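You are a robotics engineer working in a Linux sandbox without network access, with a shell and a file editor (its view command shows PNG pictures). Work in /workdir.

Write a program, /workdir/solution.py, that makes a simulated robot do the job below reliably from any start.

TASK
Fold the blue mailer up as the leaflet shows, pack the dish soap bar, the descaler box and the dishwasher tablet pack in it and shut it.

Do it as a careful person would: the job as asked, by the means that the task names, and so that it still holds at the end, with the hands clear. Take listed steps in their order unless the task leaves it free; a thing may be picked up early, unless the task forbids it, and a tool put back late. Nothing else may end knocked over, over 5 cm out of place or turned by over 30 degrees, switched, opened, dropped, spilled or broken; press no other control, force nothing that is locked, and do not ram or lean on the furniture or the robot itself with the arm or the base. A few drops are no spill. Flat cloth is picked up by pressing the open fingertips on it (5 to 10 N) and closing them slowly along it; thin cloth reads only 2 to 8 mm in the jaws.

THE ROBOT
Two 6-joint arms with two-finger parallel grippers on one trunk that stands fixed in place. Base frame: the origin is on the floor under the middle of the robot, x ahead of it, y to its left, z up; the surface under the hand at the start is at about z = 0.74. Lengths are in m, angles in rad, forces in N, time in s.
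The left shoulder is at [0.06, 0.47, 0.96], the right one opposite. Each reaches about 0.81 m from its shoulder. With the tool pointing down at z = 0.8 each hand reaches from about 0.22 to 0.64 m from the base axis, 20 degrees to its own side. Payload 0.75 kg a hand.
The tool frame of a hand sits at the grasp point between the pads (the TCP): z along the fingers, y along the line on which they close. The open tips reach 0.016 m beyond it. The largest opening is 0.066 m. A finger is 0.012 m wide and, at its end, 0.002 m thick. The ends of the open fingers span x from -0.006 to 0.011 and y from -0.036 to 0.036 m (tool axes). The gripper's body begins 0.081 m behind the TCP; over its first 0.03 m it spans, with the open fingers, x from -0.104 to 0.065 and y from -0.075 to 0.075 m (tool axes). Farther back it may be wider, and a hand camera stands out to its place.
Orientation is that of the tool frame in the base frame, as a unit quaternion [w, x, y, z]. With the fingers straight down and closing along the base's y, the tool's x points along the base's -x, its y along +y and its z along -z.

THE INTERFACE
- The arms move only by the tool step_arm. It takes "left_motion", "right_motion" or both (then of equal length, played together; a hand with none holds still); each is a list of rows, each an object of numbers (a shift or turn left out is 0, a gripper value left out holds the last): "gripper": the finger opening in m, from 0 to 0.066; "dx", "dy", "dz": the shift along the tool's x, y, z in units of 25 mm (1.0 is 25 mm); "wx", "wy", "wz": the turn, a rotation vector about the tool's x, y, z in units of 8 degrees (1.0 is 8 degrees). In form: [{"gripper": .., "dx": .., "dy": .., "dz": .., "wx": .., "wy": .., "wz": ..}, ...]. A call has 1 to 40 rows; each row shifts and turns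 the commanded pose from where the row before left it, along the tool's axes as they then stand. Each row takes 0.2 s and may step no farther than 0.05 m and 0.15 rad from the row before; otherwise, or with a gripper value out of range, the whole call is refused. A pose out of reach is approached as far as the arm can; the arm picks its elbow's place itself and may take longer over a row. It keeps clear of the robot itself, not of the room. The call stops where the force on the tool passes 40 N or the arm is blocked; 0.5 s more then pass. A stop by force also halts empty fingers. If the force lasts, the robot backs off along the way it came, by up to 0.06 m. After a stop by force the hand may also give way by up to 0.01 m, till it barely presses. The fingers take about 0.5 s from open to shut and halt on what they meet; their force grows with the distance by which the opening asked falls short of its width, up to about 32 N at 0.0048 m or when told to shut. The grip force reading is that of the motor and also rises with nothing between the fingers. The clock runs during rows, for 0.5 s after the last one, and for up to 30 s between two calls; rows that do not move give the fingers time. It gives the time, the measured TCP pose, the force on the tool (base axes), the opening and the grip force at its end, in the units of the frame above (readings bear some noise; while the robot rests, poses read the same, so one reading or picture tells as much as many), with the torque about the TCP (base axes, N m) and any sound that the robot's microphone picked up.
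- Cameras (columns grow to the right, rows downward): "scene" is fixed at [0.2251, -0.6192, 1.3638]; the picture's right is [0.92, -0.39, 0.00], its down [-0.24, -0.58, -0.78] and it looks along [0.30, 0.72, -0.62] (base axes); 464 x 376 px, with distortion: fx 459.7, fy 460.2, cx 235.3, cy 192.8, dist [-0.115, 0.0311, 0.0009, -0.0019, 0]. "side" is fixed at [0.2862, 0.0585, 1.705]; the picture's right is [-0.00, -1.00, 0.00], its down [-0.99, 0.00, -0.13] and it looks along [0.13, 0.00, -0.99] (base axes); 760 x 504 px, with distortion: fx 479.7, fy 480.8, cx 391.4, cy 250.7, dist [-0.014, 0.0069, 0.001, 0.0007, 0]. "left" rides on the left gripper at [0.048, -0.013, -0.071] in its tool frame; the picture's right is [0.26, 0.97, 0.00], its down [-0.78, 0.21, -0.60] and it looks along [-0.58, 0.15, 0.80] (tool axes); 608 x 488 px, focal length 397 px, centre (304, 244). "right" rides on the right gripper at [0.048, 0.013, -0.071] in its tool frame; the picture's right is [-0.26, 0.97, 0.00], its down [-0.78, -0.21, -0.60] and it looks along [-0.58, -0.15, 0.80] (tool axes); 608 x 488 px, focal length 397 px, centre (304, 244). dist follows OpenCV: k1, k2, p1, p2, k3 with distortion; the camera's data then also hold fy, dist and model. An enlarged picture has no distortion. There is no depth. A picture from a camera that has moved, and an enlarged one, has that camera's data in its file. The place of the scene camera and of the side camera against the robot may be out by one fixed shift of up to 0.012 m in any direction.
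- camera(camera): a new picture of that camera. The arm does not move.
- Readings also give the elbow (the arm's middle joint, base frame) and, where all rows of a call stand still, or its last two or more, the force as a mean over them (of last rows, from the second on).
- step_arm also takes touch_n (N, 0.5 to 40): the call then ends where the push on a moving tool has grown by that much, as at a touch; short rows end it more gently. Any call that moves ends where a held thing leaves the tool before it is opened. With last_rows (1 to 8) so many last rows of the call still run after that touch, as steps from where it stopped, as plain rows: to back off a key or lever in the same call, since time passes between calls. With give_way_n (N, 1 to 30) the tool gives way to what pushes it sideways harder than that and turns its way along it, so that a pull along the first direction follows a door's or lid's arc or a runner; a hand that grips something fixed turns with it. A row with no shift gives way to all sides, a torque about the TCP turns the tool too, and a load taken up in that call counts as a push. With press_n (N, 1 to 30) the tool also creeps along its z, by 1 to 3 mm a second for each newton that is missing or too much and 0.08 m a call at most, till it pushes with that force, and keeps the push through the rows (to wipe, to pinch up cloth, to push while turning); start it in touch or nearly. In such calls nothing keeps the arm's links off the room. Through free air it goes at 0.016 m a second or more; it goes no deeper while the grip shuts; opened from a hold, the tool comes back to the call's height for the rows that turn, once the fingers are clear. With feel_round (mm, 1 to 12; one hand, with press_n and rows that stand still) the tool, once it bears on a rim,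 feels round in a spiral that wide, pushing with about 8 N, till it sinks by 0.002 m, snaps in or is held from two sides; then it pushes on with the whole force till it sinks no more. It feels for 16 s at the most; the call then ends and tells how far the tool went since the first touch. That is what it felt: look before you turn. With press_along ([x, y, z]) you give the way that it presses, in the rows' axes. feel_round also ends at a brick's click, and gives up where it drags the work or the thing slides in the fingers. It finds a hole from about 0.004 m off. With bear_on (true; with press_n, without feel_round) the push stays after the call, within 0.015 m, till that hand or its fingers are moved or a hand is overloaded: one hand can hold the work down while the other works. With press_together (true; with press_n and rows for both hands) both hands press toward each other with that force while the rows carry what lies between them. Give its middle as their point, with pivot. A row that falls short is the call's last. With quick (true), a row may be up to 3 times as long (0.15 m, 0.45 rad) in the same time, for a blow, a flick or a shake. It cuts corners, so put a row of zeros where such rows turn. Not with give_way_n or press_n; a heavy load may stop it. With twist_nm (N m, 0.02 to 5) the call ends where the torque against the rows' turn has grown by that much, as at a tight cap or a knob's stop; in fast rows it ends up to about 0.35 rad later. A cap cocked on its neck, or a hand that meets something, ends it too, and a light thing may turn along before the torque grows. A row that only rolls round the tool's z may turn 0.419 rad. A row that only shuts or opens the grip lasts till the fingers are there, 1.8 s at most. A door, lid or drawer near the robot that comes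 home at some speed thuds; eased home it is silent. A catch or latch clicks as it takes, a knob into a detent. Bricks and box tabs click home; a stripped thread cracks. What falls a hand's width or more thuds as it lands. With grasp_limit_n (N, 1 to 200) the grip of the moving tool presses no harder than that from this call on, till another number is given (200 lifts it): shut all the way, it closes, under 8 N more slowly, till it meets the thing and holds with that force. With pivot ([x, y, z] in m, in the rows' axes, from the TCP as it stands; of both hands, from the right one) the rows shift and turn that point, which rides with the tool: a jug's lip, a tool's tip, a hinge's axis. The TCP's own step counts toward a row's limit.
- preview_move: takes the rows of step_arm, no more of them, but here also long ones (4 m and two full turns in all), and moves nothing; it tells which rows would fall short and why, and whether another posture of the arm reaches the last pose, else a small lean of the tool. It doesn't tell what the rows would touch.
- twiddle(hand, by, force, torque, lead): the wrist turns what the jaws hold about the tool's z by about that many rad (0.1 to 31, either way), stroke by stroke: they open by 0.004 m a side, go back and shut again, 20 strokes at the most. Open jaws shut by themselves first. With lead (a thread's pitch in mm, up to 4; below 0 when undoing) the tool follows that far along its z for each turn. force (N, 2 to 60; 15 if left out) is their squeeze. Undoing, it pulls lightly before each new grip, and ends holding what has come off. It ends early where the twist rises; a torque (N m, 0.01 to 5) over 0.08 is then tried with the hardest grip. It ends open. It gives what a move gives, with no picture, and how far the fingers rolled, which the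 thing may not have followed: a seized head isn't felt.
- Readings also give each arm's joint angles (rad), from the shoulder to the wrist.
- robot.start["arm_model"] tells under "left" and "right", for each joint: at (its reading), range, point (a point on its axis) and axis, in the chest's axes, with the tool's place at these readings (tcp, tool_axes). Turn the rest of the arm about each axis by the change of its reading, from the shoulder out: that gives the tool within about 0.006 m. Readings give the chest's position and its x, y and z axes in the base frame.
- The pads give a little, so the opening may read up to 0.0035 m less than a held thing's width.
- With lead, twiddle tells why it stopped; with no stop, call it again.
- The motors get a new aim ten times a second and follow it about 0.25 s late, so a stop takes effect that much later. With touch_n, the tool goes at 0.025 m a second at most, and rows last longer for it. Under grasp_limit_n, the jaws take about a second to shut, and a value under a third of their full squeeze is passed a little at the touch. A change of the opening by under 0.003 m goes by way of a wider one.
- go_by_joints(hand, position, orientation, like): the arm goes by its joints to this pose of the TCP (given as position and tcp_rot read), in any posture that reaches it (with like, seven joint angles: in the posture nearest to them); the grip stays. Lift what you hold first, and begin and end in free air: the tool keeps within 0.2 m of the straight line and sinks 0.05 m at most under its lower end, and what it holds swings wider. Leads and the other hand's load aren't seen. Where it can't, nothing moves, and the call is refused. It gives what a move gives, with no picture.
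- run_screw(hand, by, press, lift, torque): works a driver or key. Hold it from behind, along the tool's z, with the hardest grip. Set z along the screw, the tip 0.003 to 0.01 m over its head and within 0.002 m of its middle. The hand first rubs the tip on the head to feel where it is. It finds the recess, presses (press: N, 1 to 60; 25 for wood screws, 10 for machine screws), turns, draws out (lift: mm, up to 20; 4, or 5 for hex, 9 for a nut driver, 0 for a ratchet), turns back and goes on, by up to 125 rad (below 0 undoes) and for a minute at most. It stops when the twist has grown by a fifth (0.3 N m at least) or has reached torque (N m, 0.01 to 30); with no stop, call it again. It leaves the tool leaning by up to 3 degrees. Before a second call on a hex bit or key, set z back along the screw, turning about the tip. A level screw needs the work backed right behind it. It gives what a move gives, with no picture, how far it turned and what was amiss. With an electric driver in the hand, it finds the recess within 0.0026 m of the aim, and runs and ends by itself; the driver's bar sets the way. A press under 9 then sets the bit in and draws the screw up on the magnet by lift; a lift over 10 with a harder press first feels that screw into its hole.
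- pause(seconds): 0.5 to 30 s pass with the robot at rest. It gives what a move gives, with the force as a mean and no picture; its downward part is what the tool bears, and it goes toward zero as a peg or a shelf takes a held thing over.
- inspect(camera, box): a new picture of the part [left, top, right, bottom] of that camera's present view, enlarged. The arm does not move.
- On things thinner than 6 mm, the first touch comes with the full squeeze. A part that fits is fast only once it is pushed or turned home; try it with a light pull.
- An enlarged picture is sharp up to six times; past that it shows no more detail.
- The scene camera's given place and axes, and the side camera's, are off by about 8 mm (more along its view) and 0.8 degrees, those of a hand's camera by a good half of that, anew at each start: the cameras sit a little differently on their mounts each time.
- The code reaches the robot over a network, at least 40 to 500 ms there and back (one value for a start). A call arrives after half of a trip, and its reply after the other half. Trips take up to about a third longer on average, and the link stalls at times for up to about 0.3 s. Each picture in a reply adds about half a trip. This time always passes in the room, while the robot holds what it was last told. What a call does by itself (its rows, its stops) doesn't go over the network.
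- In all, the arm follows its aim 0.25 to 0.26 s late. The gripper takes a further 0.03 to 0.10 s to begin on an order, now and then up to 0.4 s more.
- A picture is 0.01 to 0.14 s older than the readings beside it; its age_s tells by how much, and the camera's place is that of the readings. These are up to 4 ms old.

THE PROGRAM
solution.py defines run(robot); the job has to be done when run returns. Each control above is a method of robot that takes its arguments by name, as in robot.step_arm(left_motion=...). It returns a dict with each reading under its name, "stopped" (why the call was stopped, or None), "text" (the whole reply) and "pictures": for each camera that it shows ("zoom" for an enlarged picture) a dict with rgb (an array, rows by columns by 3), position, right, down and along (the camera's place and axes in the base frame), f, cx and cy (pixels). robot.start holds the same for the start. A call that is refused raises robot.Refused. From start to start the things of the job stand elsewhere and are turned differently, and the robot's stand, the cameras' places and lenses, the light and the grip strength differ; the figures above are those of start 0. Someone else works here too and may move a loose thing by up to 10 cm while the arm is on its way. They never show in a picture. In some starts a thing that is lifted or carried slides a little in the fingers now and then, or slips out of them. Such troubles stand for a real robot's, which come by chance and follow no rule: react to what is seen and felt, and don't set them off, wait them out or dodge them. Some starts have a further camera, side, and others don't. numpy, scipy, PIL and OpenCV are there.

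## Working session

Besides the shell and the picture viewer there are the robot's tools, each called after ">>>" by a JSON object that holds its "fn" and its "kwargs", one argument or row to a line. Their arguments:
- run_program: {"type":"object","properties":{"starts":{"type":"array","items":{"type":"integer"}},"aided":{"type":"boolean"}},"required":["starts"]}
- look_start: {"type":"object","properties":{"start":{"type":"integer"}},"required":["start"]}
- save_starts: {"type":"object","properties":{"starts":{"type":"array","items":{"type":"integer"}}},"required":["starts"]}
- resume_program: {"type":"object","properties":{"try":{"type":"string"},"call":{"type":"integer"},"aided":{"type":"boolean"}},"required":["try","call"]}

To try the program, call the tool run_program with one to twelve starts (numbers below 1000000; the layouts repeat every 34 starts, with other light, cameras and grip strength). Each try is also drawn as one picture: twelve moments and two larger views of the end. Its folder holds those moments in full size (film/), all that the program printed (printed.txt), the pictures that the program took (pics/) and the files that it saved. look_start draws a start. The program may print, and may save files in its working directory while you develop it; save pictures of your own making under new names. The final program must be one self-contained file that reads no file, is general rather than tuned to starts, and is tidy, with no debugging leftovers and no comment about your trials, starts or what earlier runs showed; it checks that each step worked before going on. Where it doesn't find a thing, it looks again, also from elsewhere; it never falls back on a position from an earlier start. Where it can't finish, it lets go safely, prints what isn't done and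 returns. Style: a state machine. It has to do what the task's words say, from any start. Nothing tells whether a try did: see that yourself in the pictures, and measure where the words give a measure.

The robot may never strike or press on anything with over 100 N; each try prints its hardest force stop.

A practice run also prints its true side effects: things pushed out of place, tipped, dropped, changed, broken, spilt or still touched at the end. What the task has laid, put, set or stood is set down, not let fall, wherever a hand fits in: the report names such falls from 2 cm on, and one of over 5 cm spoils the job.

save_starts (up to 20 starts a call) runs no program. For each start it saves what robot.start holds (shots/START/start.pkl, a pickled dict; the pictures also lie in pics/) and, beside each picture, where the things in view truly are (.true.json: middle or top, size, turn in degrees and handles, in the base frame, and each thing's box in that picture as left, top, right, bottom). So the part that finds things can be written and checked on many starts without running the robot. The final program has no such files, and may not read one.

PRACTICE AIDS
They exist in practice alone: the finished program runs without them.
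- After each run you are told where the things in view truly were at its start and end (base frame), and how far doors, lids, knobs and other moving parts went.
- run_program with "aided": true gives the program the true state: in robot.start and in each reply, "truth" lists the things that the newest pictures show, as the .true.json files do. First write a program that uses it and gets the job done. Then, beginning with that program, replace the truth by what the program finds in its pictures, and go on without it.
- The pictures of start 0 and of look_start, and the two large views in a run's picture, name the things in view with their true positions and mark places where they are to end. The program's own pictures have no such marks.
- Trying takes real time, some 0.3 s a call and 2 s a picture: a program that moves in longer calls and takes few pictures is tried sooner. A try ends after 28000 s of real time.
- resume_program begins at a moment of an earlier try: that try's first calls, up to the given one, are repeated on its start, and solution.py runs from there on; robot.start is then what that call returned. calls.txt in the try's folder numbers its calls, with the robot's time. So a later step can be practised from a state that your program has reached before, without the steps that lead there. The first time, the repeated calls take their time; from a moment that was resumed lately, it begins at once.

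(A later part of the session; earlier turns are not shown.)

```bash
cd /workdir; cat dev/final/10_geometry.py dev/final/20_arm.py dev/final/30_mailer.py
```

```text
"""Fold the blue mailer, pack the soap, the descaler and the tablet pack in it, and shut it.

Lengths are in mm, with z counted from the table top. Angles are in degrees, joint angles in radians.
The mailer's frame lies under the middle of its base, with x toward the lid and y to the left.
A side is +1 (left) or -1 (right); an end is +1 (back) or -1 (front).
"""
import itertools
from functools import partial

import cv2
import numpy as np
from scipy import ndimage
from scipy.spatial import cKDTree
from scipy.spatial.transform import Rotation

LEFT, RIGHT = 1, -1
BACK, FRONT = 1, -1
SIDES = {LEFT: "left", RIGHT: "right"}
ENDS = {BACK: "back", FRONT: "front"}
X, Y, Z = np.eye(3)
TABLE_TOP = np.array([0, 0, 0.74])


class Trouble(Exception):
    """A step could not be done as planned."""


# ---------------------------------------------------------------- geometry

def sin(degrees):
    return np.sin(np.radians(degrees))


def cos(degrees):
    return np.cos(np.radians(degrees))


def unit(v):
    return np.asarray(v, float) / np.linalg.norm(v)


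def in_mm(point):
    return (np.asarray(point, float) - TABLE_TOP) * 1000


def rotation(vector):
    return cv2.Rodrigues(np.asarray(vector, float))[0]


def rotation_vector(matrix):
    return Rotation.from_matrix(matrix).as_rotvec()


def pose(axes, origin):
    T = np.eye(4)
    T[:3, :3], T[:3, 3] = axes, origin
    return T


def shift(x=0, y=0, z=0):
    return pose(np.eye(3), [x, y, z])


def turn(axis, degrees, about=(0, 0, 0)):
    axes = rotation(np.radians(degrees) * np.asarray(axis))
    return pose(axes, about - axes @ about)


def on_table(x, y, yaw=0):
    return shift(x, y) @ turn(Z, yaw)


def place_of(T):
    """x, y and yaw of a pose."""
    return np.array([T[0, 3], T[1, 3], np.degrees(np.arctan2(T[1, 0], T[0, 0]))])


def inverse(T):
    return pose(T[:3, :3].T, -T[:3, :3].T @ T[:3, 3])


def apply(T, points):
    return np.asarray(points) @ T[:3, :3].T + T[:3, 3]


def axes_from(z, x):
    z = unit(z)
    x = unit(x - z * np.dot(x, z))
    return np.stack([x, np.cross(z, x), z], 1)


def difference(A, B):
    """The shift and the rotation vector that lead from A to B, in the common frame."""
    return np.r_[B[:3, 3] - A[:3, 3], rotation_vector(B[:3, :3] @ A[:3, :3].T)]


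def is_near(A, B, mm, degrees):
    step = difference(A, B)
    return np.linalg.norm(step[:3]) < mm and np.linalg.norm(step[3:]) < np.radians(degrees)


def displaced(T, step):
    return pose(rotation(step[3:]) @ T[:3, :3], T[:3, 3] + step[:3])


def line(A, B, pace, swing=0.1):
    """Poses from A (left out) to B, no more than pace mm and swing rad apart."""
    step = difference(A, B)
    n = int(np.ceil(max(np.linalg.norm(step[:3]) / pace, np.linalg.norm(step[3:]) / swing, 1)))
    return [displaced(A, step * (i + 1) / n) for i in range(n)]


def grid(*axes):
    return np.stack(np.meshgrid(*axes, indexing="ij"), -1).astype(float)


def block(x, y, z, spacing=10):
    """Points on the surface of a box."""
    points = grid(*[np.linspace(a, b, int((b - a) / spacing) + 2) for a, b in (x, y, z)])
    surface = np.ones(points.shape[:3], bool)
    surface[1:-1, 1:-1, 1:-1] = False
    return points[surface]


# ---------------------------------------------------------------- the arms

FINGERTIP = np.array([3.5, 0, 16])
OPEN = 66


def finger_points():
    points = []
    for z in np.r_[16, 12, np.arange(6, -82, -7.0)]:
        xs = np.interp(z, [-66, -58, 16], [-29, -28, -1.5]), np.interp(z, [-81, -62, -52, -36, 16], [16, 27, 27, 17, 8.5])
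        ys = np.interp(z, [-81, 16], [6, 0]), np.interp(z, [-81, -42, 16], [27, 24, 1.8])
        points += [(x, y, z) for x in np.linspace(*xs, 3) for y in ys]
    return np.array(points)


FINGER = finger_points()
GRIPPER_BODY = np.vstack([block((-25, 15), (-75, 75), (-110, -81), 14), block((15, 30), (-45, 45), (-110, -81), 20),
                          block((-104, -55), (-22, 22), (-145, -83), 16), block((-32, 28), (-30, 30), (-230, -110), 22)])


def hand_points(side, opening):
    """Points on the surface of a gripper, in its tool frame."""
    finger = FINGER + opening / 2 * Y
    camera = block((42, 65), (-12, 12), (-90, -65), 13) - side * 13 * Y
    return np.vstack([finger, finger * [1, -1, 1], GRIPPER_BODY, camera])


class Arm:
    """One arm: its kinematics, where it truly is, and the orders that make its soft joints follow an aim."""

    JOINTS = [0, 1, 3, 4, 5, 6]
    FRICTION_LAG = np.radians([0.25, 0.27, 0.24, 0.12, 0.15, 0.3])
    SAG = np.radians([0, 1.0, 0.98, 3.5, 0.7, 0])
    STIFFNESS = np.array([45, 265, 227, 12, 60, 12.0])
    PER_METRE = np.array([1e-3, 1e-3, 1e-3, 1, 1, 1])

    def __init__(self, start, side):
        self.side, self.name = side, SIDES[side]
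        model = start["arm_model"][self.name]
        chest = pose(np.array(start["chest axes"], float).T, in_mm(start["chest position"]))
        self.rest, self.limits, points, axes = (np.array(model[key], float)[self.JOINTS]
                                                for key in ("at", "range", "point", "axis"))
        self.points = apply(chest, 1000 * points)
        self.axes = np.array([unit(chest[:3, :3] @ axis) for axis in axes])
        self.tool = pose(Rotation.from_matrix(chest[:3, :3] @ np.array(model["tool_axes"]).T).as_matrix(),
                         apply(chest, 1000 * np.array(model["tcp"])))
        self.cross = np.array([np.cross(np.eye(3), axis) for axis in self.axes])
        self.offsets, self.base = np.zeros(6), np.eye(4)
        self.read(start)
        self.grip = self.opening
        self.camera = self.given_camera = inverse(self.read_pose) @ camera_pose(start["pictures"][self.name])
        self.held = np.zeros((0, 3))
        self.forget_orders()

    def read(self, reply):
        w, x, y, z = reply[self.name + "_tcp_rot"]
        self.read_pose = pose(Rotation.from_quat([x, y, z, w]).as_matrix(), in_mm(reply[self.name + "_position"]))
        self.joints, _ = self.solve(self.read_pose, np.array(reply[self.name + "_joint angles"])[self.JOINTS])
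        self.opening = 1000 * reply[self.name + "_opening"]

    def forget_orders(self):
        """Take the place where the arm is as its aim, as the robot does after a stop."""
        self.goal = self.joints.copy()
        self.drift, self.trim, self.load = np.zeros(6), np.zeros(6), np.zeros(3)
        self.order = self.order_for(self.goal)
        self.anchored = False

    def chain(self, q):
        """The tool's pose, and each joint's point and axis."""
        angle = (q - self.rest)[:, None, None]
        turns = np.eye(3) + np.sin(angle) * self.cross + (1 - np.cos(angle)) * self.cross @ self.cross
        R, p, points, axes = np.eye(3), np.zeros(3), [], []
        for joint, point, axis in zip(turns, self.points, self.axes):
            points.append(R @ point + p)
            axes.append(R @ axis)
            R, p = R @ joint, p + R @ (point - joint @ point)
        return pose(R, p) @ self.tool, np.array(points), np.array(axes)

    def solve(self, target, q):
        for _ in range(25):
            T, points, axes = self.chain(q)
            error = difference(T, target) * self.PER_METRE
            if np.abs(error).max() < 2e-5:
                break
            J = np.hstack([np.cross(axes, T[:3, 3] - points), axes]).T * self.PER_METRE[:, None]
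            step = np.linalg.solve(J.T @ J + 1e-5 * np.eye(6), J.T @ error)
            q = q + step * min(1, 0.4 / np.abs(step).max())
        return q, np.abs(error).max() < 1e-3

    def pose_at(self, q):
        return self.base @ self.chain(q + self.offsets)[0]

    @property
    def pose(self):
        return self.pose_at(self.joints)

    @property
    def aim(self):
        return self.pose_at(self.goal)

    def allows(self, q, margin=0.03):
        return bool((q > self.limits[:, 0] + margin).all() and (q < self.limits[:, 1] - margin).all())

    def posture(self, target, reach=615):
        """Joint readings that put the tool at target with the wrist bent its usual way, or None."""
        target = inverse(self.base) @ target
        if np.linalg.norm(apply(target, -200 * Z) - self.points[1]) > reach:
            return None
        for roll, spin in ((0, 0), (1.3, -2), (-1.3, 2)):
            q, found = self.solve(target, np.array([0.9, 0.4, 1.8, roll, 0.9, spin]))
            if q[4] < 0:
                q, found = self.solve(target, q + [0, 0, 0, np.pi, -2 * q[4], np.pi])
            q = (q - self.offsets + np.pi) % (2 * np.pi) - np.pi
            if found and self.allows(q):
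                return q
        return None

    def is_easy(self, target):
        """Whether the arm reaches target with room to spare in all joints."""
        q = self.posture(target, 603)
        return q is not None and q[4] > 0.25 and self.allows(q, 0.1)

    def trace(self, poses):
        """Joint readings along poses that follow on from the present aim."""
        q, path = self.goal + self.offsets, []
        for T in poses:
            q, found = self.solve(inverse(self.base) @ T, q)
            if not (found and self.allows(q - self.offsets)):
                raise Trouble(f"the {self.name} arm cannot reach {np.round(T[:3, 3])}")
            path.append(q - self.offsets)
        return path

    def order_for(self, q):
        """The joint angles to ask for so that the arm rests at q, bearing its weight and pushing with its load."""
        T, points, axes = self.chain(q)
        levers = [np.cross(axes, p - points) / 1000 for p in (points[2], points[4], apply(T, [-50, 0, -120]), T[:3, 3])]
        index = np.arange(6)
        sag = self.SAG * (0.6 * levers[0][:, 2] * (index < 2) + 1.12 * levers[1][:, 2] * (index < 3) + levers[2][:, 2])
        lag = self.FRICTION_LAG + 0.41 * np.abs(sag) * (index < 3)
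        return q + sag + levers[3] @ self.load / self.STIFFNESS + self.drift * lag + self.trim

    def subdivided(self, path, pace, swing):
        """The joint path with points put in, so that the tool steps no more than pace mm and swing rad."""
        points, a = [], self.goal
        for b in path:
            n = max(1, int(np.ceil(np.abs(b - a).max() / 0.22)))
            while True:
                part = np.linspace(a, b, n + 1)
                poses = [self.pose_at(q) for q in part]
                steps = np.array([difference(A, B) for A, B in zip(poses, poses[1:])])
                excess = max(np.linalg.norm(steps[:, :3], axis=1).max() / pace,
                             np.linalg.norm(steps[:, 3:], axis=1).max() / swing)
                if excess <= 1.02:
                    break
                n = max(n + 1, int(n * excess))
            points += list(part[1:])
            a = b
        return points

    def rows(self, path, load):
        """Rows for step_arm along a joint path, over which the push changes evenly to load (N, base axes)."""
        rows, before = [], self.chain(self.order)[0]
        for q, push in zip(path, np.linspace(self.load, load, len(path) + 1)[1:]):
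            self.drift = np.clip(self.drift + (q - self.goal) / 0.002, -1, 1)
            self.goal, self.load = q, push
            change = self.order_for(q) - self.order
            size = difference(before, self.chain(self.order + change)[0])
            self.order = self.order + change / max(1, np.linalg.norm(size[:3]) / 47, np.linalg.norm(size[3:]) / 0.143)
            after = self.chain(self.order)[0]
            step = inverse(before) @ after
            values = np.r_[step[:3, 3] / 25, np.degrees(rotation_vector(step[:3, :3])) / 8]
            rows.append(dict(zip(("dx", "dy", "dz", "wx", "wy", "wz"), values.tolist())))
            before = after
        return rows

    def learn(self):
        """Take up half of the error that is left after a free move."""
        self.trim = self.trim + np.where(np.abs(self.drift) > 0.9, 0.5 * (self.goal - self.joints), 0)

    def shape(self, q, opening=None):
        """Points on the gripper, on what it holds and on the forearm."""
        T, points, axes = self.chain(q + self.offsets)
        hand = np.vstack([hand_points(self.side, self.grip if opening is None else opening), self.held])
        across = axes_from(axes[3], axes[4])
        ring = 35 * np.array([[cos(a), sin(a), 0] for a in range(0, 360, 45)]) @ across.T
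        spine = points[4] - np.arange(0, 300, 30)[:, None] * across[:, 2] * np.sign(across[:, 2] @ (points[4] - points[2]))
        return apply(self.base, np.vstack([apply(T, hand), (spine[:, None] + ring).reshape(-1, 3)]))


# ---------------------------------------------------------------- the mailer

CARD = 2.8
HALF_DEPTH, HALF_WIDTH = 45.55, 83.3
WALL, WALL_TOP, LID = 63, 6.85, 87.6
EAR_CREASE, EAR_END = 79.9, 121
WING_CREASE, TUCK_CREASE = 72.3, 196


def panel_table():
    """For each panel: its parent, its outline on the flat blank, and a point and the direction of its crease."""
    def mirrored(half):
        return half + [(x, -y) for x, y in half[::-1]]

    table = {
        "base": (None, mirrored([(-45.55, 83.3), (45.55, 83.3)]), (0, 0), (1, 0)),
        "front": ("base", mirrored([(-97, 2), (-101, 8.5), (-107.8, 11.3), (-107.8, 79.9), (-45.55, 79.9)]),
                  (-45.55, 0), (0, 1)),
        "back": ("base", mirrored([(45.55, 79.9), (108.4, 79.9)]), (45.55, 0), (0, -1)),
        "lid": ("back", mirrored([(108.4, 72.3), (196, 72.3)]), (108.4, 0), (0, -1)),
        "tuck": ("lid", mirrored([(196, 67.2), (230, 67.2), (239, 65.5), (246.3, 60.6), (251, 53.5), (252.7, 45)]),
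                 (196, 0), (0, -1))}
    outer = [(-45.5, 83.3), (-46.7, 89.5), (-46.7, 146.3), (46.7, 146.3), (46.7, 89.5), (45.5, 83.3)]
    top = [(-42.4, 146.3), (-42.3, 153.15), (42.3, 153.15), (42.4, 146.3)]
    inner = [(-42.3, 153.15), (-39.2, 213.9), (39.2, 213.9), (42.3, 153.15)]
    ear = [(49, 79.9), (49, 116.6), (53.2, 121), (90.3, 121), (104.9, 96), (106, 79.9)]
    wing = [(111.7, 72.3), (112.8, 81), (117.2, 92.8), (124.9, 104), (136.5, 116.2), (148.5, 125.6), (170.2, 125.6),
            (189.6, 72.3)]
    for k, side in SIDES.items():
        for name, parent, outline in (("outer", "base", outer), ("top", side + " outer", top),
                                      ("inner", side + " top", inner), ("back ear", "back", ear),
                                      ("front ear", "front", [(-x, y) for x, y in ear[::-1]]), ("wing", "lid", wing)):
            table[f"{side} {name}"] = (parent, [(x, k * y) for x, y in outline[::k]], (0, k * outline[0][1]), (k, 0))
    return table


PANELS = panel_table()
NAMES = list(PANELS)
OUTLINES = [np.array(outline) for _, outline, _, _ in PANELS.values()]
CREASE_POINTS = np.array([[*point, 0] for _, _, point, _ in PANELS.values()], float)
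CREASE_AXES = np.array([[*axis, 0] for _, _, _, axis in PANELS.values()], float)


def hinges_above(name):
    return [] if name == "base" else [name] + hinges_above(PANELS[name][0])


MOVED_BY = np.array([[hinge in hinges_above(name) for hinge in NAMES] for name in NAMES])


def panel_poses(angles):
    """For each panel, the transform from the flat blank to the mailer's frame."""
    poses = {"base": shift(z=CARD / 2)}
    for name, point, axis in zip(NAMES[1:], CREASE_POINTS[1:], CREASE_AXES[1:]):
        poses[name] = poses[PANELS[name][0]] @ turn(axis, angles.get(name, 0), point)
    return poses


def panel_map():
    labels = np.full((1040, 1040), 255, np.uint8)
    for index, outline in enumerate(OUTLINES):
        cv2.fillPoly(labels, [np.int32((outline[:, ::-1] * 2 + 520) * 16)], index, shift=4)
    return labels


PANEL_MAP = panel_map()


def panel_at(points):
    """Index of the panel at points of the flat blank; 255 beside it."""
    cells = np.clip(np.rint(points[..., :2] * 2 + 520), 0, 1039).astype(int)
    return PANEL_MAP[cells[..., 0], cells[..., 1]]


def edge_samples(spacing=4):
    """Points along the panels' edges: panel index, place, outward normal, and whether the edge is a cut one."""
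    rows = []
    for index, outline in enumerate(OUTLINES):
        for a, b in zip(outline, np.roll(outline, -1, 0)):
            along, count = unit(b - a), max(1, int(np.linalg.norm(b - a) / spacing))
            for point in a + (b - a) * (np.arange(count)[:, None] + 0.5) / count:
                at_tab = abs(point[0]) < 12 and abs(point[1]) > 213
                if not at_tab:
                    rows.append([index, *point, -along[1], along[0]])
    rows = np.array(rows)
    return rows[:, 0].astype(int), rows[:, 1:3], rows[:, 3:], panel_at(rows[:, 1:3] + 1.2 * rows[:, 3:]) == 255


EDGE_PANEL, EDGE_POINT, EDGE_NORMAL, EDGE_IS_CUT = edge_samples()
CARD_POINTS = np.vstack([grid(np.arange(-108, 253, 6), np.arange(-213, 214, 6), [0]).reshape(-1, 3),
                         np.c_[EDGE_POINT - 0.6 * EDGE_NORMAL, 0 * EDGE_PANEL]])
CARD_POINTS = CARD_POINTS[panel_at(CARD_POINTS) < 255]


class Mailer:
    """What is known of the mailer: its pose on the table and the angle of each crease."""

    def __init__(self, frame, angles=None):
        self.frame = frame
        self.angles = {name: 0.0 for name in NAMES[1:]} | (angles or {})
        self.shape = None

    def changed(self, frame=None, **angles):
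        mailer = Mailer(self.frame if frame is None else frame, self.angles | angles)
        mailer.shape = None if angles else self.shape
        return mailer

    def poses(self):
        if self.shape is None:
            self.shape = np.array(list(panel_poses(self.angles).values()))
        return self.frame @ self.shape

    def points(self):
        T = self.poses()[panel_at(CARD_POINTS)]
        return np.einsum("nij,nj->ni", T[:, :3, :3], CARD_POINTS) + T[:, :3, 3]

    def first_hit(self, eye, rays):
        """How many ray lengths from the eye each ray meets a face of the card; infinity if it does not."""
        poses = self.poses()
        origins = np.einsum("pji,pj->pi", poses[:, :3, :3], eye - poses[:, :3, 3])[:, None]
        directions = rays @ poses[:, :3, :3]
        slope = np.where(np.abs(directions[..., 2]) > 1e-9, directions[..., 2], 1e-9)
        reach = (np.sign(origins[..., 2]) * CARD / 2 - origins[..., 2]) / slope
        inside = panel_at(origins[..., :2] + reach[..., None] * directions[..., :2]) == np.arange(len(NAMES))[:, None]
        return np.where(inside & (reach > 0), reach, np.inf).min(0)
```

```bash
cd /workdir; cat dev/final/40_view.py dev/final/50_calibration.py dev/final/52_tracking.py
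```

```text
# ---------------------------------------------------------------- pictures

def camera_pose(picture):
    axes = Rotation.from_matrix(np.stack([picture["right"], picture["down"], picture["along"]], 1)).as_matrix()
    return pose(axes, in_mm(picture["position"]))


def sample(image, pixels):
    shape = pixels.shape[:-1] + image.shape[2:]
    if pixels.size == 0:
        return np.zeros(shape)
    flat = np.float32(pixels).reshape(len(pixels), -1, 2)
    return cv2.remap(image, flat[..., 0], flat[..., 1], cv2.INTER_LINEAR, borderValue=0).reshape(shape)


class View:
    """A picture with its camera, and its pixels sorted by colour against that of the table's wood."""

    def __init__(self, picture, source, joints=None):
        self.source, self.joints = source, joints
        self.pose = self.given_pose = camera_pose(picture)
        self.focal, self.centre = picture["f"], np.array([picture["cx"], picture["cy"]]) - 0.5
        rgb = picture["rgb"]
        if picture.get("dist") is not None:
            def matrix(fy):
                return np.array([[self.focal, 0, self.centre[0]], [0, fy, self.centre[1]], [0, 0, 1]])
            rgb = cv2.undistort(rgb, matrix(picture.get("fy", self.focal)), np.array(picture["dist"], float), None,
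                                matrix(self.focal))
        self.size = np.array(rgb.shape[1::-1])
        red, green, blue = cv2.split(cv2.GaussianBlur(np.float32(rgb), (0, 0), 0.7) + 8)
        self.contrast = blue - red
        self.colour = np.log(cv2.GaussianBlur(cv2.merge([red + 12, blue]), (0, 0), 0.8))
        blueness, greenness, light = np.log(blue / red), np.log(green / red), (red + green + blue) / 3
        warm = (blueness < -0.12) & (greenness > -0.4) & (red > 70)
        middle, _ = self.project(grid(np.arange(300, 540, 3), np.arange(-310, 230, 3), [0]).reshape(-1, 3))
        u, v = np.int32(middle[self.contains(middle)]).T
        if warm[v, u].sum() > 100:
            wood = v[warm[v, u]], u[warm[v, u]]
        else:
            wood = blueness <= np.percentile(blueness, 15)
        self.blueness, greenness = blueness - np.median(blueness[wood]), greenness - np.median(greenness[wood])
        self.tint = greenness - 0.3 * self.blueness
        self.light = light / np.median(light[wood])
        self.neutral = 0.9 * np.clip(-np.median(blueness[wood]), 0.33, 0.65)
        self.blue = np.float32((self.blueness > self.neutral + 0.28) & (greenness > 0.25))
        self.wood = np.float32((self.blueness < 0.5 * self.neutral) & (np.abs(self.tint) < 0.05) & (self.light > 0.3))
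        self.ground = np.float32((self.blueness < 0.25) & (self.light > 0.25)
                                 | (self.blueness < self.neutral + 0.15) & (self.light > 0.85))
        self.dark = (1 - self.blue) * (1 - self.ground)

    @property
    def eye(self):
        return self.pose[:3, 3]

    def project(self, points):
        local = (points - self.eye) @ self.pose[:3, :3]
        depth = np.maximum(local[..., 2], 1.0)
        return local[..., :2] / depth[..., None] * self.focal + self.centre, depth

    def rays(self, pixels):
        return np.c_[(pixels - self.centre) / self.focal, np.ones(len(pixels))] @ self.pose[:3, :3].T

    def contains(self, pixels, margin=3):
        return ((pixels > margin) & (pixels < self.size - 1 - margin)).all(-1)

    def seen_at(self, image, points):
        return sample(image, self.project(points)[0])


def best_match(evidence, centre, span, height, shapes, cell, ring):
    """The place at which a flat shape ({yaw: outlines}) best fits the evidence.

    The evidence is a function of points: +1 on the thing, -1 beside it. Gives the pose, and how well the thing and a
    ring round it agree.
    """
    size = max(np.linalg.norm(outline, axis=1).max() for outlines in shapes.values() for outline in outlines)
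    radius = int((size + ring) / cell) + 1
    xs, ys = (c + cell * np.arange(-radius - s // cell, radius + s // cell + 1) for c, s in zip(centre, span))
    seen = np.float32(evidence(grid(xs, ys, [height])[:, :, 0]))
    best = (-np.inf, None, 0, 0)
    for yaw, outlines in shapes.items():
        inside = np.zeros((2 * radius + 1,) * 2, np.uint8)
        for outline in outlines:
            cv2.fillPoly(inside, [np.int32((outline[:, ::-1] / cell + radius) * 16)], 1, shift=4)
        around = cv2.dilate(inside, cv2.getStructuringElement(cv2.MORPH_ELLIPSE, (2 * int(ring / cell) + 1,) * 2)) - inside
        scores = cv2.matchTemplate(seen, np.float32(inside / inside.sum() - 0.6 * around / around.sum()), cv2.TM_CCORR)
        i, j = np.unravel_index(scores.argmax(), scores.shape)
        if scores[i, j] > best[0]:
            patch = seen[i:i + 2 * radius + 1, j:j + 2 * radius + 1]
            best = (scores[i, j], on_table(xs[i + radius], ys[j + radius], yaw), patch[inside > 0].mean(),
                    -patch[around > 0].mean())
    return best[1:]


def turned(outlines, yaws):
    return {yaw: [outline @ turn(Z, yaw)[:2, :2].T for outline in outlines] for yaw in yaws}


def card_evidence(views):
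    def evidence(points):
        votes = np.array([view.seen_at(view.blue - view.wood, points) for view in views])
        return votes.sum(0) / np.maximum(np.abs(votes).sum(0), 1)
    return evidence


class Edges:
    """Those of the chosen points on the card's edges that should show in a picture, and the way across each edge."""

    def __init__(self, view, mailer, chosen=slice(None)):
        T = mailer.poses()[EDGE_PANEL[chosen]]
        face = T[:, :3, 2] * np.sign(((view.eye - T[:, :3, 3]) * T[:, :3, 2]).sum(1))[:, None]
        points = np.einsum("nij,nj->ni", T[:, :3, :2], EDGE_POINT[chosen]) + T[:, :3, 3] + face * CARD / 2
        outward = np.einsum("nij,nj->ni", T[:, :3, :2], EDGE_NORMAL[chosen])
        pixels, depth = view.project(points)
        sight = (points - view.eye) / np.linalg.norm(points - view.eye, axis=1)[:, None]
        across = np.cross(sight, np.cross(outward, face))
        across *= np.sign((across * outward).sum(1))[:, None] / (np.linalg.norm(across, axis=1)[:, None] + 1e-9)
        normal = across @ view.pose[:3, :2]
        scale = depth / view.focal * (np.linalg.norm(normal, axis=1) + 1e-9)
        normal /= np.linalg.norm(normal, axis=1)[:, None] + 1e-9
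        use = np.flatnonzero(view.contains(pixels) & (depth > 40) & ((sight * face).sum(1) < -0.15))
        shows = np.abs(mailer.first_hit(view.eye, points[use] - 1.5 * outward[use] - view.eye) - 1) * depth[use] < 1.5
        behind = (mailer.first_hit(view.eye, points[use] + 3.5 * across[use] - view.eye) - 1) * depth[use]
        cut_width = (EDGE_IS_CUT[chosen] * -(sight * outward).sum(1) * CARD / scale)[use]
        keep = shows & ((behind > 8) | (cut_width > 2))
        self.on_ground = (np.isinf(behind) | (cut_width > 3))[keep]
        self.points, self.panels, self.across, self.pixels, self.normal, self.mm_per_pixel = (
            values[use[keep]] for values in (points, EDGE_PANEL[chosen], across, pixels, normal, scale))

    def profile(self, image, offsets):
        """An image's values at offsets (pixels) across each edge."""
        return sample(image, self.pixels[:, None] + offsets[:, None] * self.normal[:, None])


def match_edges(view, mailer, reach):
    """Pair the card's edges that should show with the nearest change from blue to ground, within reach mm.

    Gives the points, their panels, the direction in space in which each was measured, and by how many mm it is off.
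    """
    edges = Edges(view, mailer)
    span = np.clip(reach / np.median(edges.mm_per_pixel), 3, 70) if len(edges.points) else 3
    offsets, width = np.linspace(-span, span, 49), max(1.0, span / 24)

    def profile(image, lead):
        return edges.profile(image, offsets + lead * width)

    step = profile(view.contrast, -1) - profile(view.contrast, 1)
    peak = step >= ndimage.maximum_filter1d(step, 2 * int(2.5 * width * 24 / span) + 1, axis=1)
    beyond = np.maximum(profile(view.ground, 2.5), profile(view.ground, 5))
    valid = peak & (step > 10) & (profile(view.blue, -2.5) > 0.5) & (beyond > 0.5)
    valid[:, [0, -1]] = False
    misses = offsets[np.where(valid, np.abs(offsets), np.inf).argmin(1)] * edges.mm_per_pixel
    found = valid.any(1) & edges.on_ground
    return edges.points[found], edges.panels[found], edges.across[found], misses[found]


def robust_weights(misses, reach):
    return 1 / (1 + (misses / max(reach / 4, 0.5)) ** 2)


# ---------------------------------------------------------------- calibration on the flat blank

def find_blank(views):
    """The flat blank's pose, to within the error of the cameras."""
    frame, inside, _ = best_match(card_evidence(views), (390, 0), (220, 320), CARD, turned(OUTLINES, range(-90, 91, 4)), 5, 25)
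    return frame if inside > 0.45 else None


def sight_blank(view, frame):
    """The camera's pose against the flat blank and how sharply that is known, or None if too little of it shows."""
    x, y, yaw = place_of(frame)
    shapes = turned(OUTLINES, yaw + np.arange(-10, 11, 2))
    seeming, inside, _ = best_match(card_evidence([view]), (x, y), (48, 48), CARD, shapes, 3, 20)
    if inside < 0.1:
        return None
    blank, given = Mailer(seeming), view.pose
    prior = np.diag(1 / np.r_[[10] * 3, [0.06] * 3] ** 2)
    for reach in (14, 10, 7, 5, 3, 2, 1.5, 1.5):
        points, _, across, misses = match_edges(view, blank, reach)
        J = -np.hstack([across, np.cross(points - view.eye, across)])
        weighted = J.T * robust_weights(misses, reach)
        information = weighted @ J
        step = np.linalg.solve(information + prior, weighted @ misses - prior @ difference(given, view.pose))
        view.pose = displaced(view.pose, step)
    relative, view.pose = inverse(seeming) @ view.pose, given
    if (np.abs(misses) < 1).sum() < 50 or np.median(np.abs(misses)) > 0.6:
        return None
    spread = np.linalg.inv(information + prior / 100) + np.diag(np.r_[[0.35] * 3, [0.0014] * 3] ** 2)
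    return relative, np.linalg.cholesky(np.linalg.inv(spread)).T


def calibrate(arms, views, frame):
    """Fit the arms' errors, the cameras' places and the blank's pose to all sightings of the blank.

    Sets the arms and the views; gives the blank's pose and how many sightings of each camera agree with it.
    """
    sightings = [(view, *sighting) for view in views if (sighting := sight_blank(view, frame))]
    by_name = {arm.name: arm for arm in arms.values()}
    given = {name: arm.given_camera for name, arm in by_name.items()}
    given |= {view.source: view.given_pose for view in views if view.joints is None}
    hand, fixed = [5] * 3 + [0.006] * 3, [6] * 3 + [0.01] * 3
    spread = np.r_[[40, 40, 10], np.tile([0.017, 0.005, 0.005, 0.045, 0.03, 0.05, 6, 2.5, 1, 0.005, 0.006, 1e-6], 2),
                   hand, hand, fixed * (len(given) - 2)]
    upright = {name: arm.posture(pose(axes_from(-Z, -X), [350, 0, 100])) + arm.offsets for name, arm in by_name.items()}

    def unpack(values):
        values = values * spread
        errors = {name: (row[:6], shift(*arm.points[1]) @ displaced(np.eye(4), row[6:]) @ shift(*-arm.points[1]))
                  for (name, arm), row in zip(by_name.items(), values[3:27].reshape(2, 12))}
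        cameras = {name: displaced(T, step) for (name, T), step in zip(given.items(), values[27:].reshape(-1, 6))}
        return on_table(*(place_of(frame) + values[:3])), errors, cameras

    def tool(name, joints, errors):
        offsets, base = errors[name]
        return base @ by_name[name].chain(joints + offsets)[0]

    def eye(view, errors, cameras):
        return cameras[view.source] if view.joints is None else tool(view.source, view.joints, errors) @ cameras[view.source]

    def residuals(values):
        blank, errors, cameras = unpack(values)
        seen = [sharpness @ difference(blank @ relative, eye(view, errors, cameras)) for view, relative, sharpness in sightings]
        misread = [(tool(name, q, errors) - by_name[name].chain(q)[0])[:3, 3] / 3.5 for name, q in upright.items()]
        return np.concatenate(seen + misread + [values])

    values = np.zeros(len(spread))
    for _ in range(3):
        now, step = residuals(values), 0 * values
        J = np.array([residuals(values + nudge) - now for nudge in 0.01 * np.eye(len(values))]).T / 0.01
        for scale in (100, 30, 15, 8, 5, 4, 4):
            misfits = np.linalg.norm((now + J @ step)[:6 * len(sightings)].reshape(-1, 6), axis=1)
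            weighted = J.T * np.r_[np.repeat(1 / (1 + (misfits / scale) ** 2), 6), np.ones(len(now) - 6 * len(misfits))]
            step = -np.linalg.solve(weighted @ J, weighted @ now)
        values = values + step
    blank, errors, cameras = unpack(values)
    for name, arm in by_name.items():
        (arm.offsets, arm.base), arm.camera = errors[name], cameras[name]
    for view in views:
        view.pose = eye(view, errors, cameras)
    agreeing = [view.source for (view, _, _), misfit in zip(sightings, misfits) if misfit < 7]
    return blank, {name: agreeing.count(name) for name in given}
# ---------------------------------------------------------------- following the mailer as it is folded

class Tracker:
    """Fits the mailer's pose and creases to a set of pictures: roughly by outline and lines, then finely by edges."""

    SHRINK = 3

    def __init__(self, views, near):
        self.views = views
        self.votes = [cv2.resize(view.blue - view.ground, None, fx=1 / self.SHRINK, fy=1 / self.SHRINK,
                                 interpolation=cv2.INTER_AREA) for view in views]
        self.cell_areas = [(self.SHRINK * np.linalg.norm(view.eye - near) / view.focal) ** 2 for view in views]

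    def outlines(self, mailer):
        """For each picture, a small mask of where the card should show."""
        corners = [apply(T, np.c_[outline, 0 * outline[:, 0]]) for T, outline in zip(mailer.poses(), OUTLINES)]
        ends, corners = np.cumsum([len(part) for part in corners])[:-1], np.vstack(corners)
        for view, votes in zip(self.views, self.votes):
            pixels, depth = view.project(corners)
            mask = np.zeros(votes.shape, np.uint8)
            for polygon, nearest in zip(np.split(np.int32(16 * ((pixels + 0.5) / self.SHRINK - 0.5)), ends), np.split(depth, ends)):
                if nearest.min() > 10:
                    cv2.fillPoly(mask, [polygon], 1, shift=4)
            yield mask > 0

    def cover(self, mailer):
        """How many mm² of blue the card would cover in the pictures, less those of ground."""
        return sum(area * votes[mask].sum() for mask, votes, area in zip(self.outlines(mailer), self.votes, self.cell_areas))

    def lines(self, mailer, chosen):
        """How well the pictures show a line along the chosen edges, on the same scale."""
        total = 0
        for view in self.views:
            edges = Edges(view, mailer, chosen)
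            inner = edges.profile(view.colour, np.array([-3.0]))
            change = np.abs(edges.profile(view.colour, np.array([0.0, 2, 4])) - inner).max((1, 2))
            blue, dark = edges.profile(view.blue, np.array([-3.0]))[:, 0], edges.profile(view.dark, np.array([4.0]))[:, 0]
            total += (30 * (np.clip(change / 0.35, 0, 1) - 0.45) * blue * (1 - dark)).sum()
        return total

    def slide(self, mailer, steps):
        """Move the mailer over the table while that lets it cover more blue."""
        best = self.cover(mailer)
        for step in steps:
            for _ in range(8):
                moves = [mailer.changed(mailer.frame @ on_table(*sign * step * way))
                         for way in np.diag([1, 1, 0.5]) for sign in (1, -1)]
                scores = [self.cover(move) for move in moves]
                if max(scores) < best + 20:
                    break
                best, mailer = max(scores), moves[np.argmax(scores)]
        return mailer

    def search(self, mailer):
        """Look for the mailer all round where it was."""
        places = grid(np.arange(-120, 121, 24), np.arange(-120, 121, 24), [-24, 0, 24]).reshape(-1, 3)
        moves = sorted((mailer.changed(mailer.frame @ on_table(*place)) for place in places), key=self.cover)
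        return max((self.slide(move, (12, 6, 3)) for move in moves[-4:]), key=self.cover)

    def swing(self, mailer, name, expected, doubt):
        """Try one crease at all angles that it may have."""
        chosen = MOVED_BY[EDGE_PANEL, NAMES.index(name)]
        angles = expected + 4 * np.arange(-30, 31)
        angles = angles[(np.abs(angles - expected) <= 2.5 * doubt) & (angles > lowest_angle(name)) & (angles < 160)]
        tries = [mailer.changed(**{name: angle}) for angle in angles]
        scores = np.array([self.cover(guess) + self.lines(guess, chosen) for guess in tries])
        return tries[np.argmax(scores - 250 * np.minimum(np.abs(angles - expected) / 15, 1))] if tries else mailer

    def refine(self, mailer, doubts):
        """Gauss-Newton on the edges. Each camera may be a little out of place."""
        hinges = len(NAMES) - 1
        spread = np.r_[15, 15, 8, [doubts.get(name, 4) for name in NAMES[1:]], [0.8] * 3 * len(self.views)]
        values, place, angles = 0 * spread, place_of(mailer.frame), np.array([mailer.angles[name] for name in NAMES[1:]])
        for reach in (8, 6, 4, 3, 2, 2):
            poses = mailer.poses()
            pivots, axes = (np.einsum("nij,nj->ni", poses[:, :3, :3], v) for v in (CREASE_POINTS, CREASE_AXES))
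            pivots, axes[0] = pivots + poses[:, :3, 3], Z
            rows, errors = [], []
            for index, view in enumerate(self.views):
                points, panels, across, misses = match_edges(view, mailer, reach)
                turning = np.radians(np.einsum("nhi,ni->nh", np.cross(axes, points[:, None] - pivots), across))
                J = np.zeros((len(points), len(spread)))
                J[:, :2], J[:, 2:3 + hinges] = across[:, :2], turning * (MOVED_BY[panels] | (np.arange(len(NAMES)) == 0))
                own = slice(3 + hinges + 3 * index, 6 + hinges + 3 * index)
                J[:, own] = across
                rows.append(J)
                errors.append(misses - across @ values[own])
            J, errors = np.vstack(rows), np.concatenate(errors)
            weighted = J.T * robust_weights(errors, reach)
            values = values + np.linalg.solve(weighted @ J + np.diag(spread ** -2.0), weighted @ errors - values / spread ** 2)
            mailer = Mailer(on_table(*(place + values[:3])), dict(zip(NAMES[1:], angles + values[3:3 + hinges])))
        self.matched = int((np.abs(errors) < 1).sum())
        return mailer

    def misfit(self, mailer):
        """The share of the card's outline in the pictures that shows bare table."""
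        counts = np.zeros(2)
        for mask, view in zip(self.outlines(mailer), self.views):
            v, u = self.SHRINK * np.array(np.nonzero(ndimage.binary_erosion(mask))) + 1
            counts += [image[v.clip(0, view.size[1] - 1), u.clip(0, view.size[0] - 1)].sum() for image in (view.wood, view.blue)]
        return counts[0] / max(counts.sum(), 1)

    def fit(self, mailer, before, doubts):
        """From the expected shape and the one last measured: first how far the step got, then crease by crease."""
        expected, doubtful = mailer.angles, [name for name in NAMES if doubts.get(name, 0) >= 10]
        mailer = self.slide(mailer, (8, 4, 2))
        if doubtful:
            chosen = MOVED_BY[EDGE_PANEL][:, [NAMES.index(name) for name in doubtful]].any(1)
            shapes = [mailer.changed(**{name: before[name] + share * (expected[name] - before[name]) for name in doubtful})
                      for share in np.linspace(1, 0, 11)]
            mailer = shapes[np.argmax([self.cover(shape) + self.lines(shape, chosen) + 300 * (shape is shapes[0]) for shape in shapes])]
            mailer = self.refine(self.slide(mailer, (4, 2)), doubts)
        for name in doubtful:
            mailer = self.swing(mailer, name, expected[name], doubts[name])
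        return self.refine(mailer, {name: min(doubt, 6) for name, doubt in doubts.items()})


def lowest_angle(name):
    return -60 if name.split()[-1] in ("ear", "wing", "lid", "tuck") else -3
```

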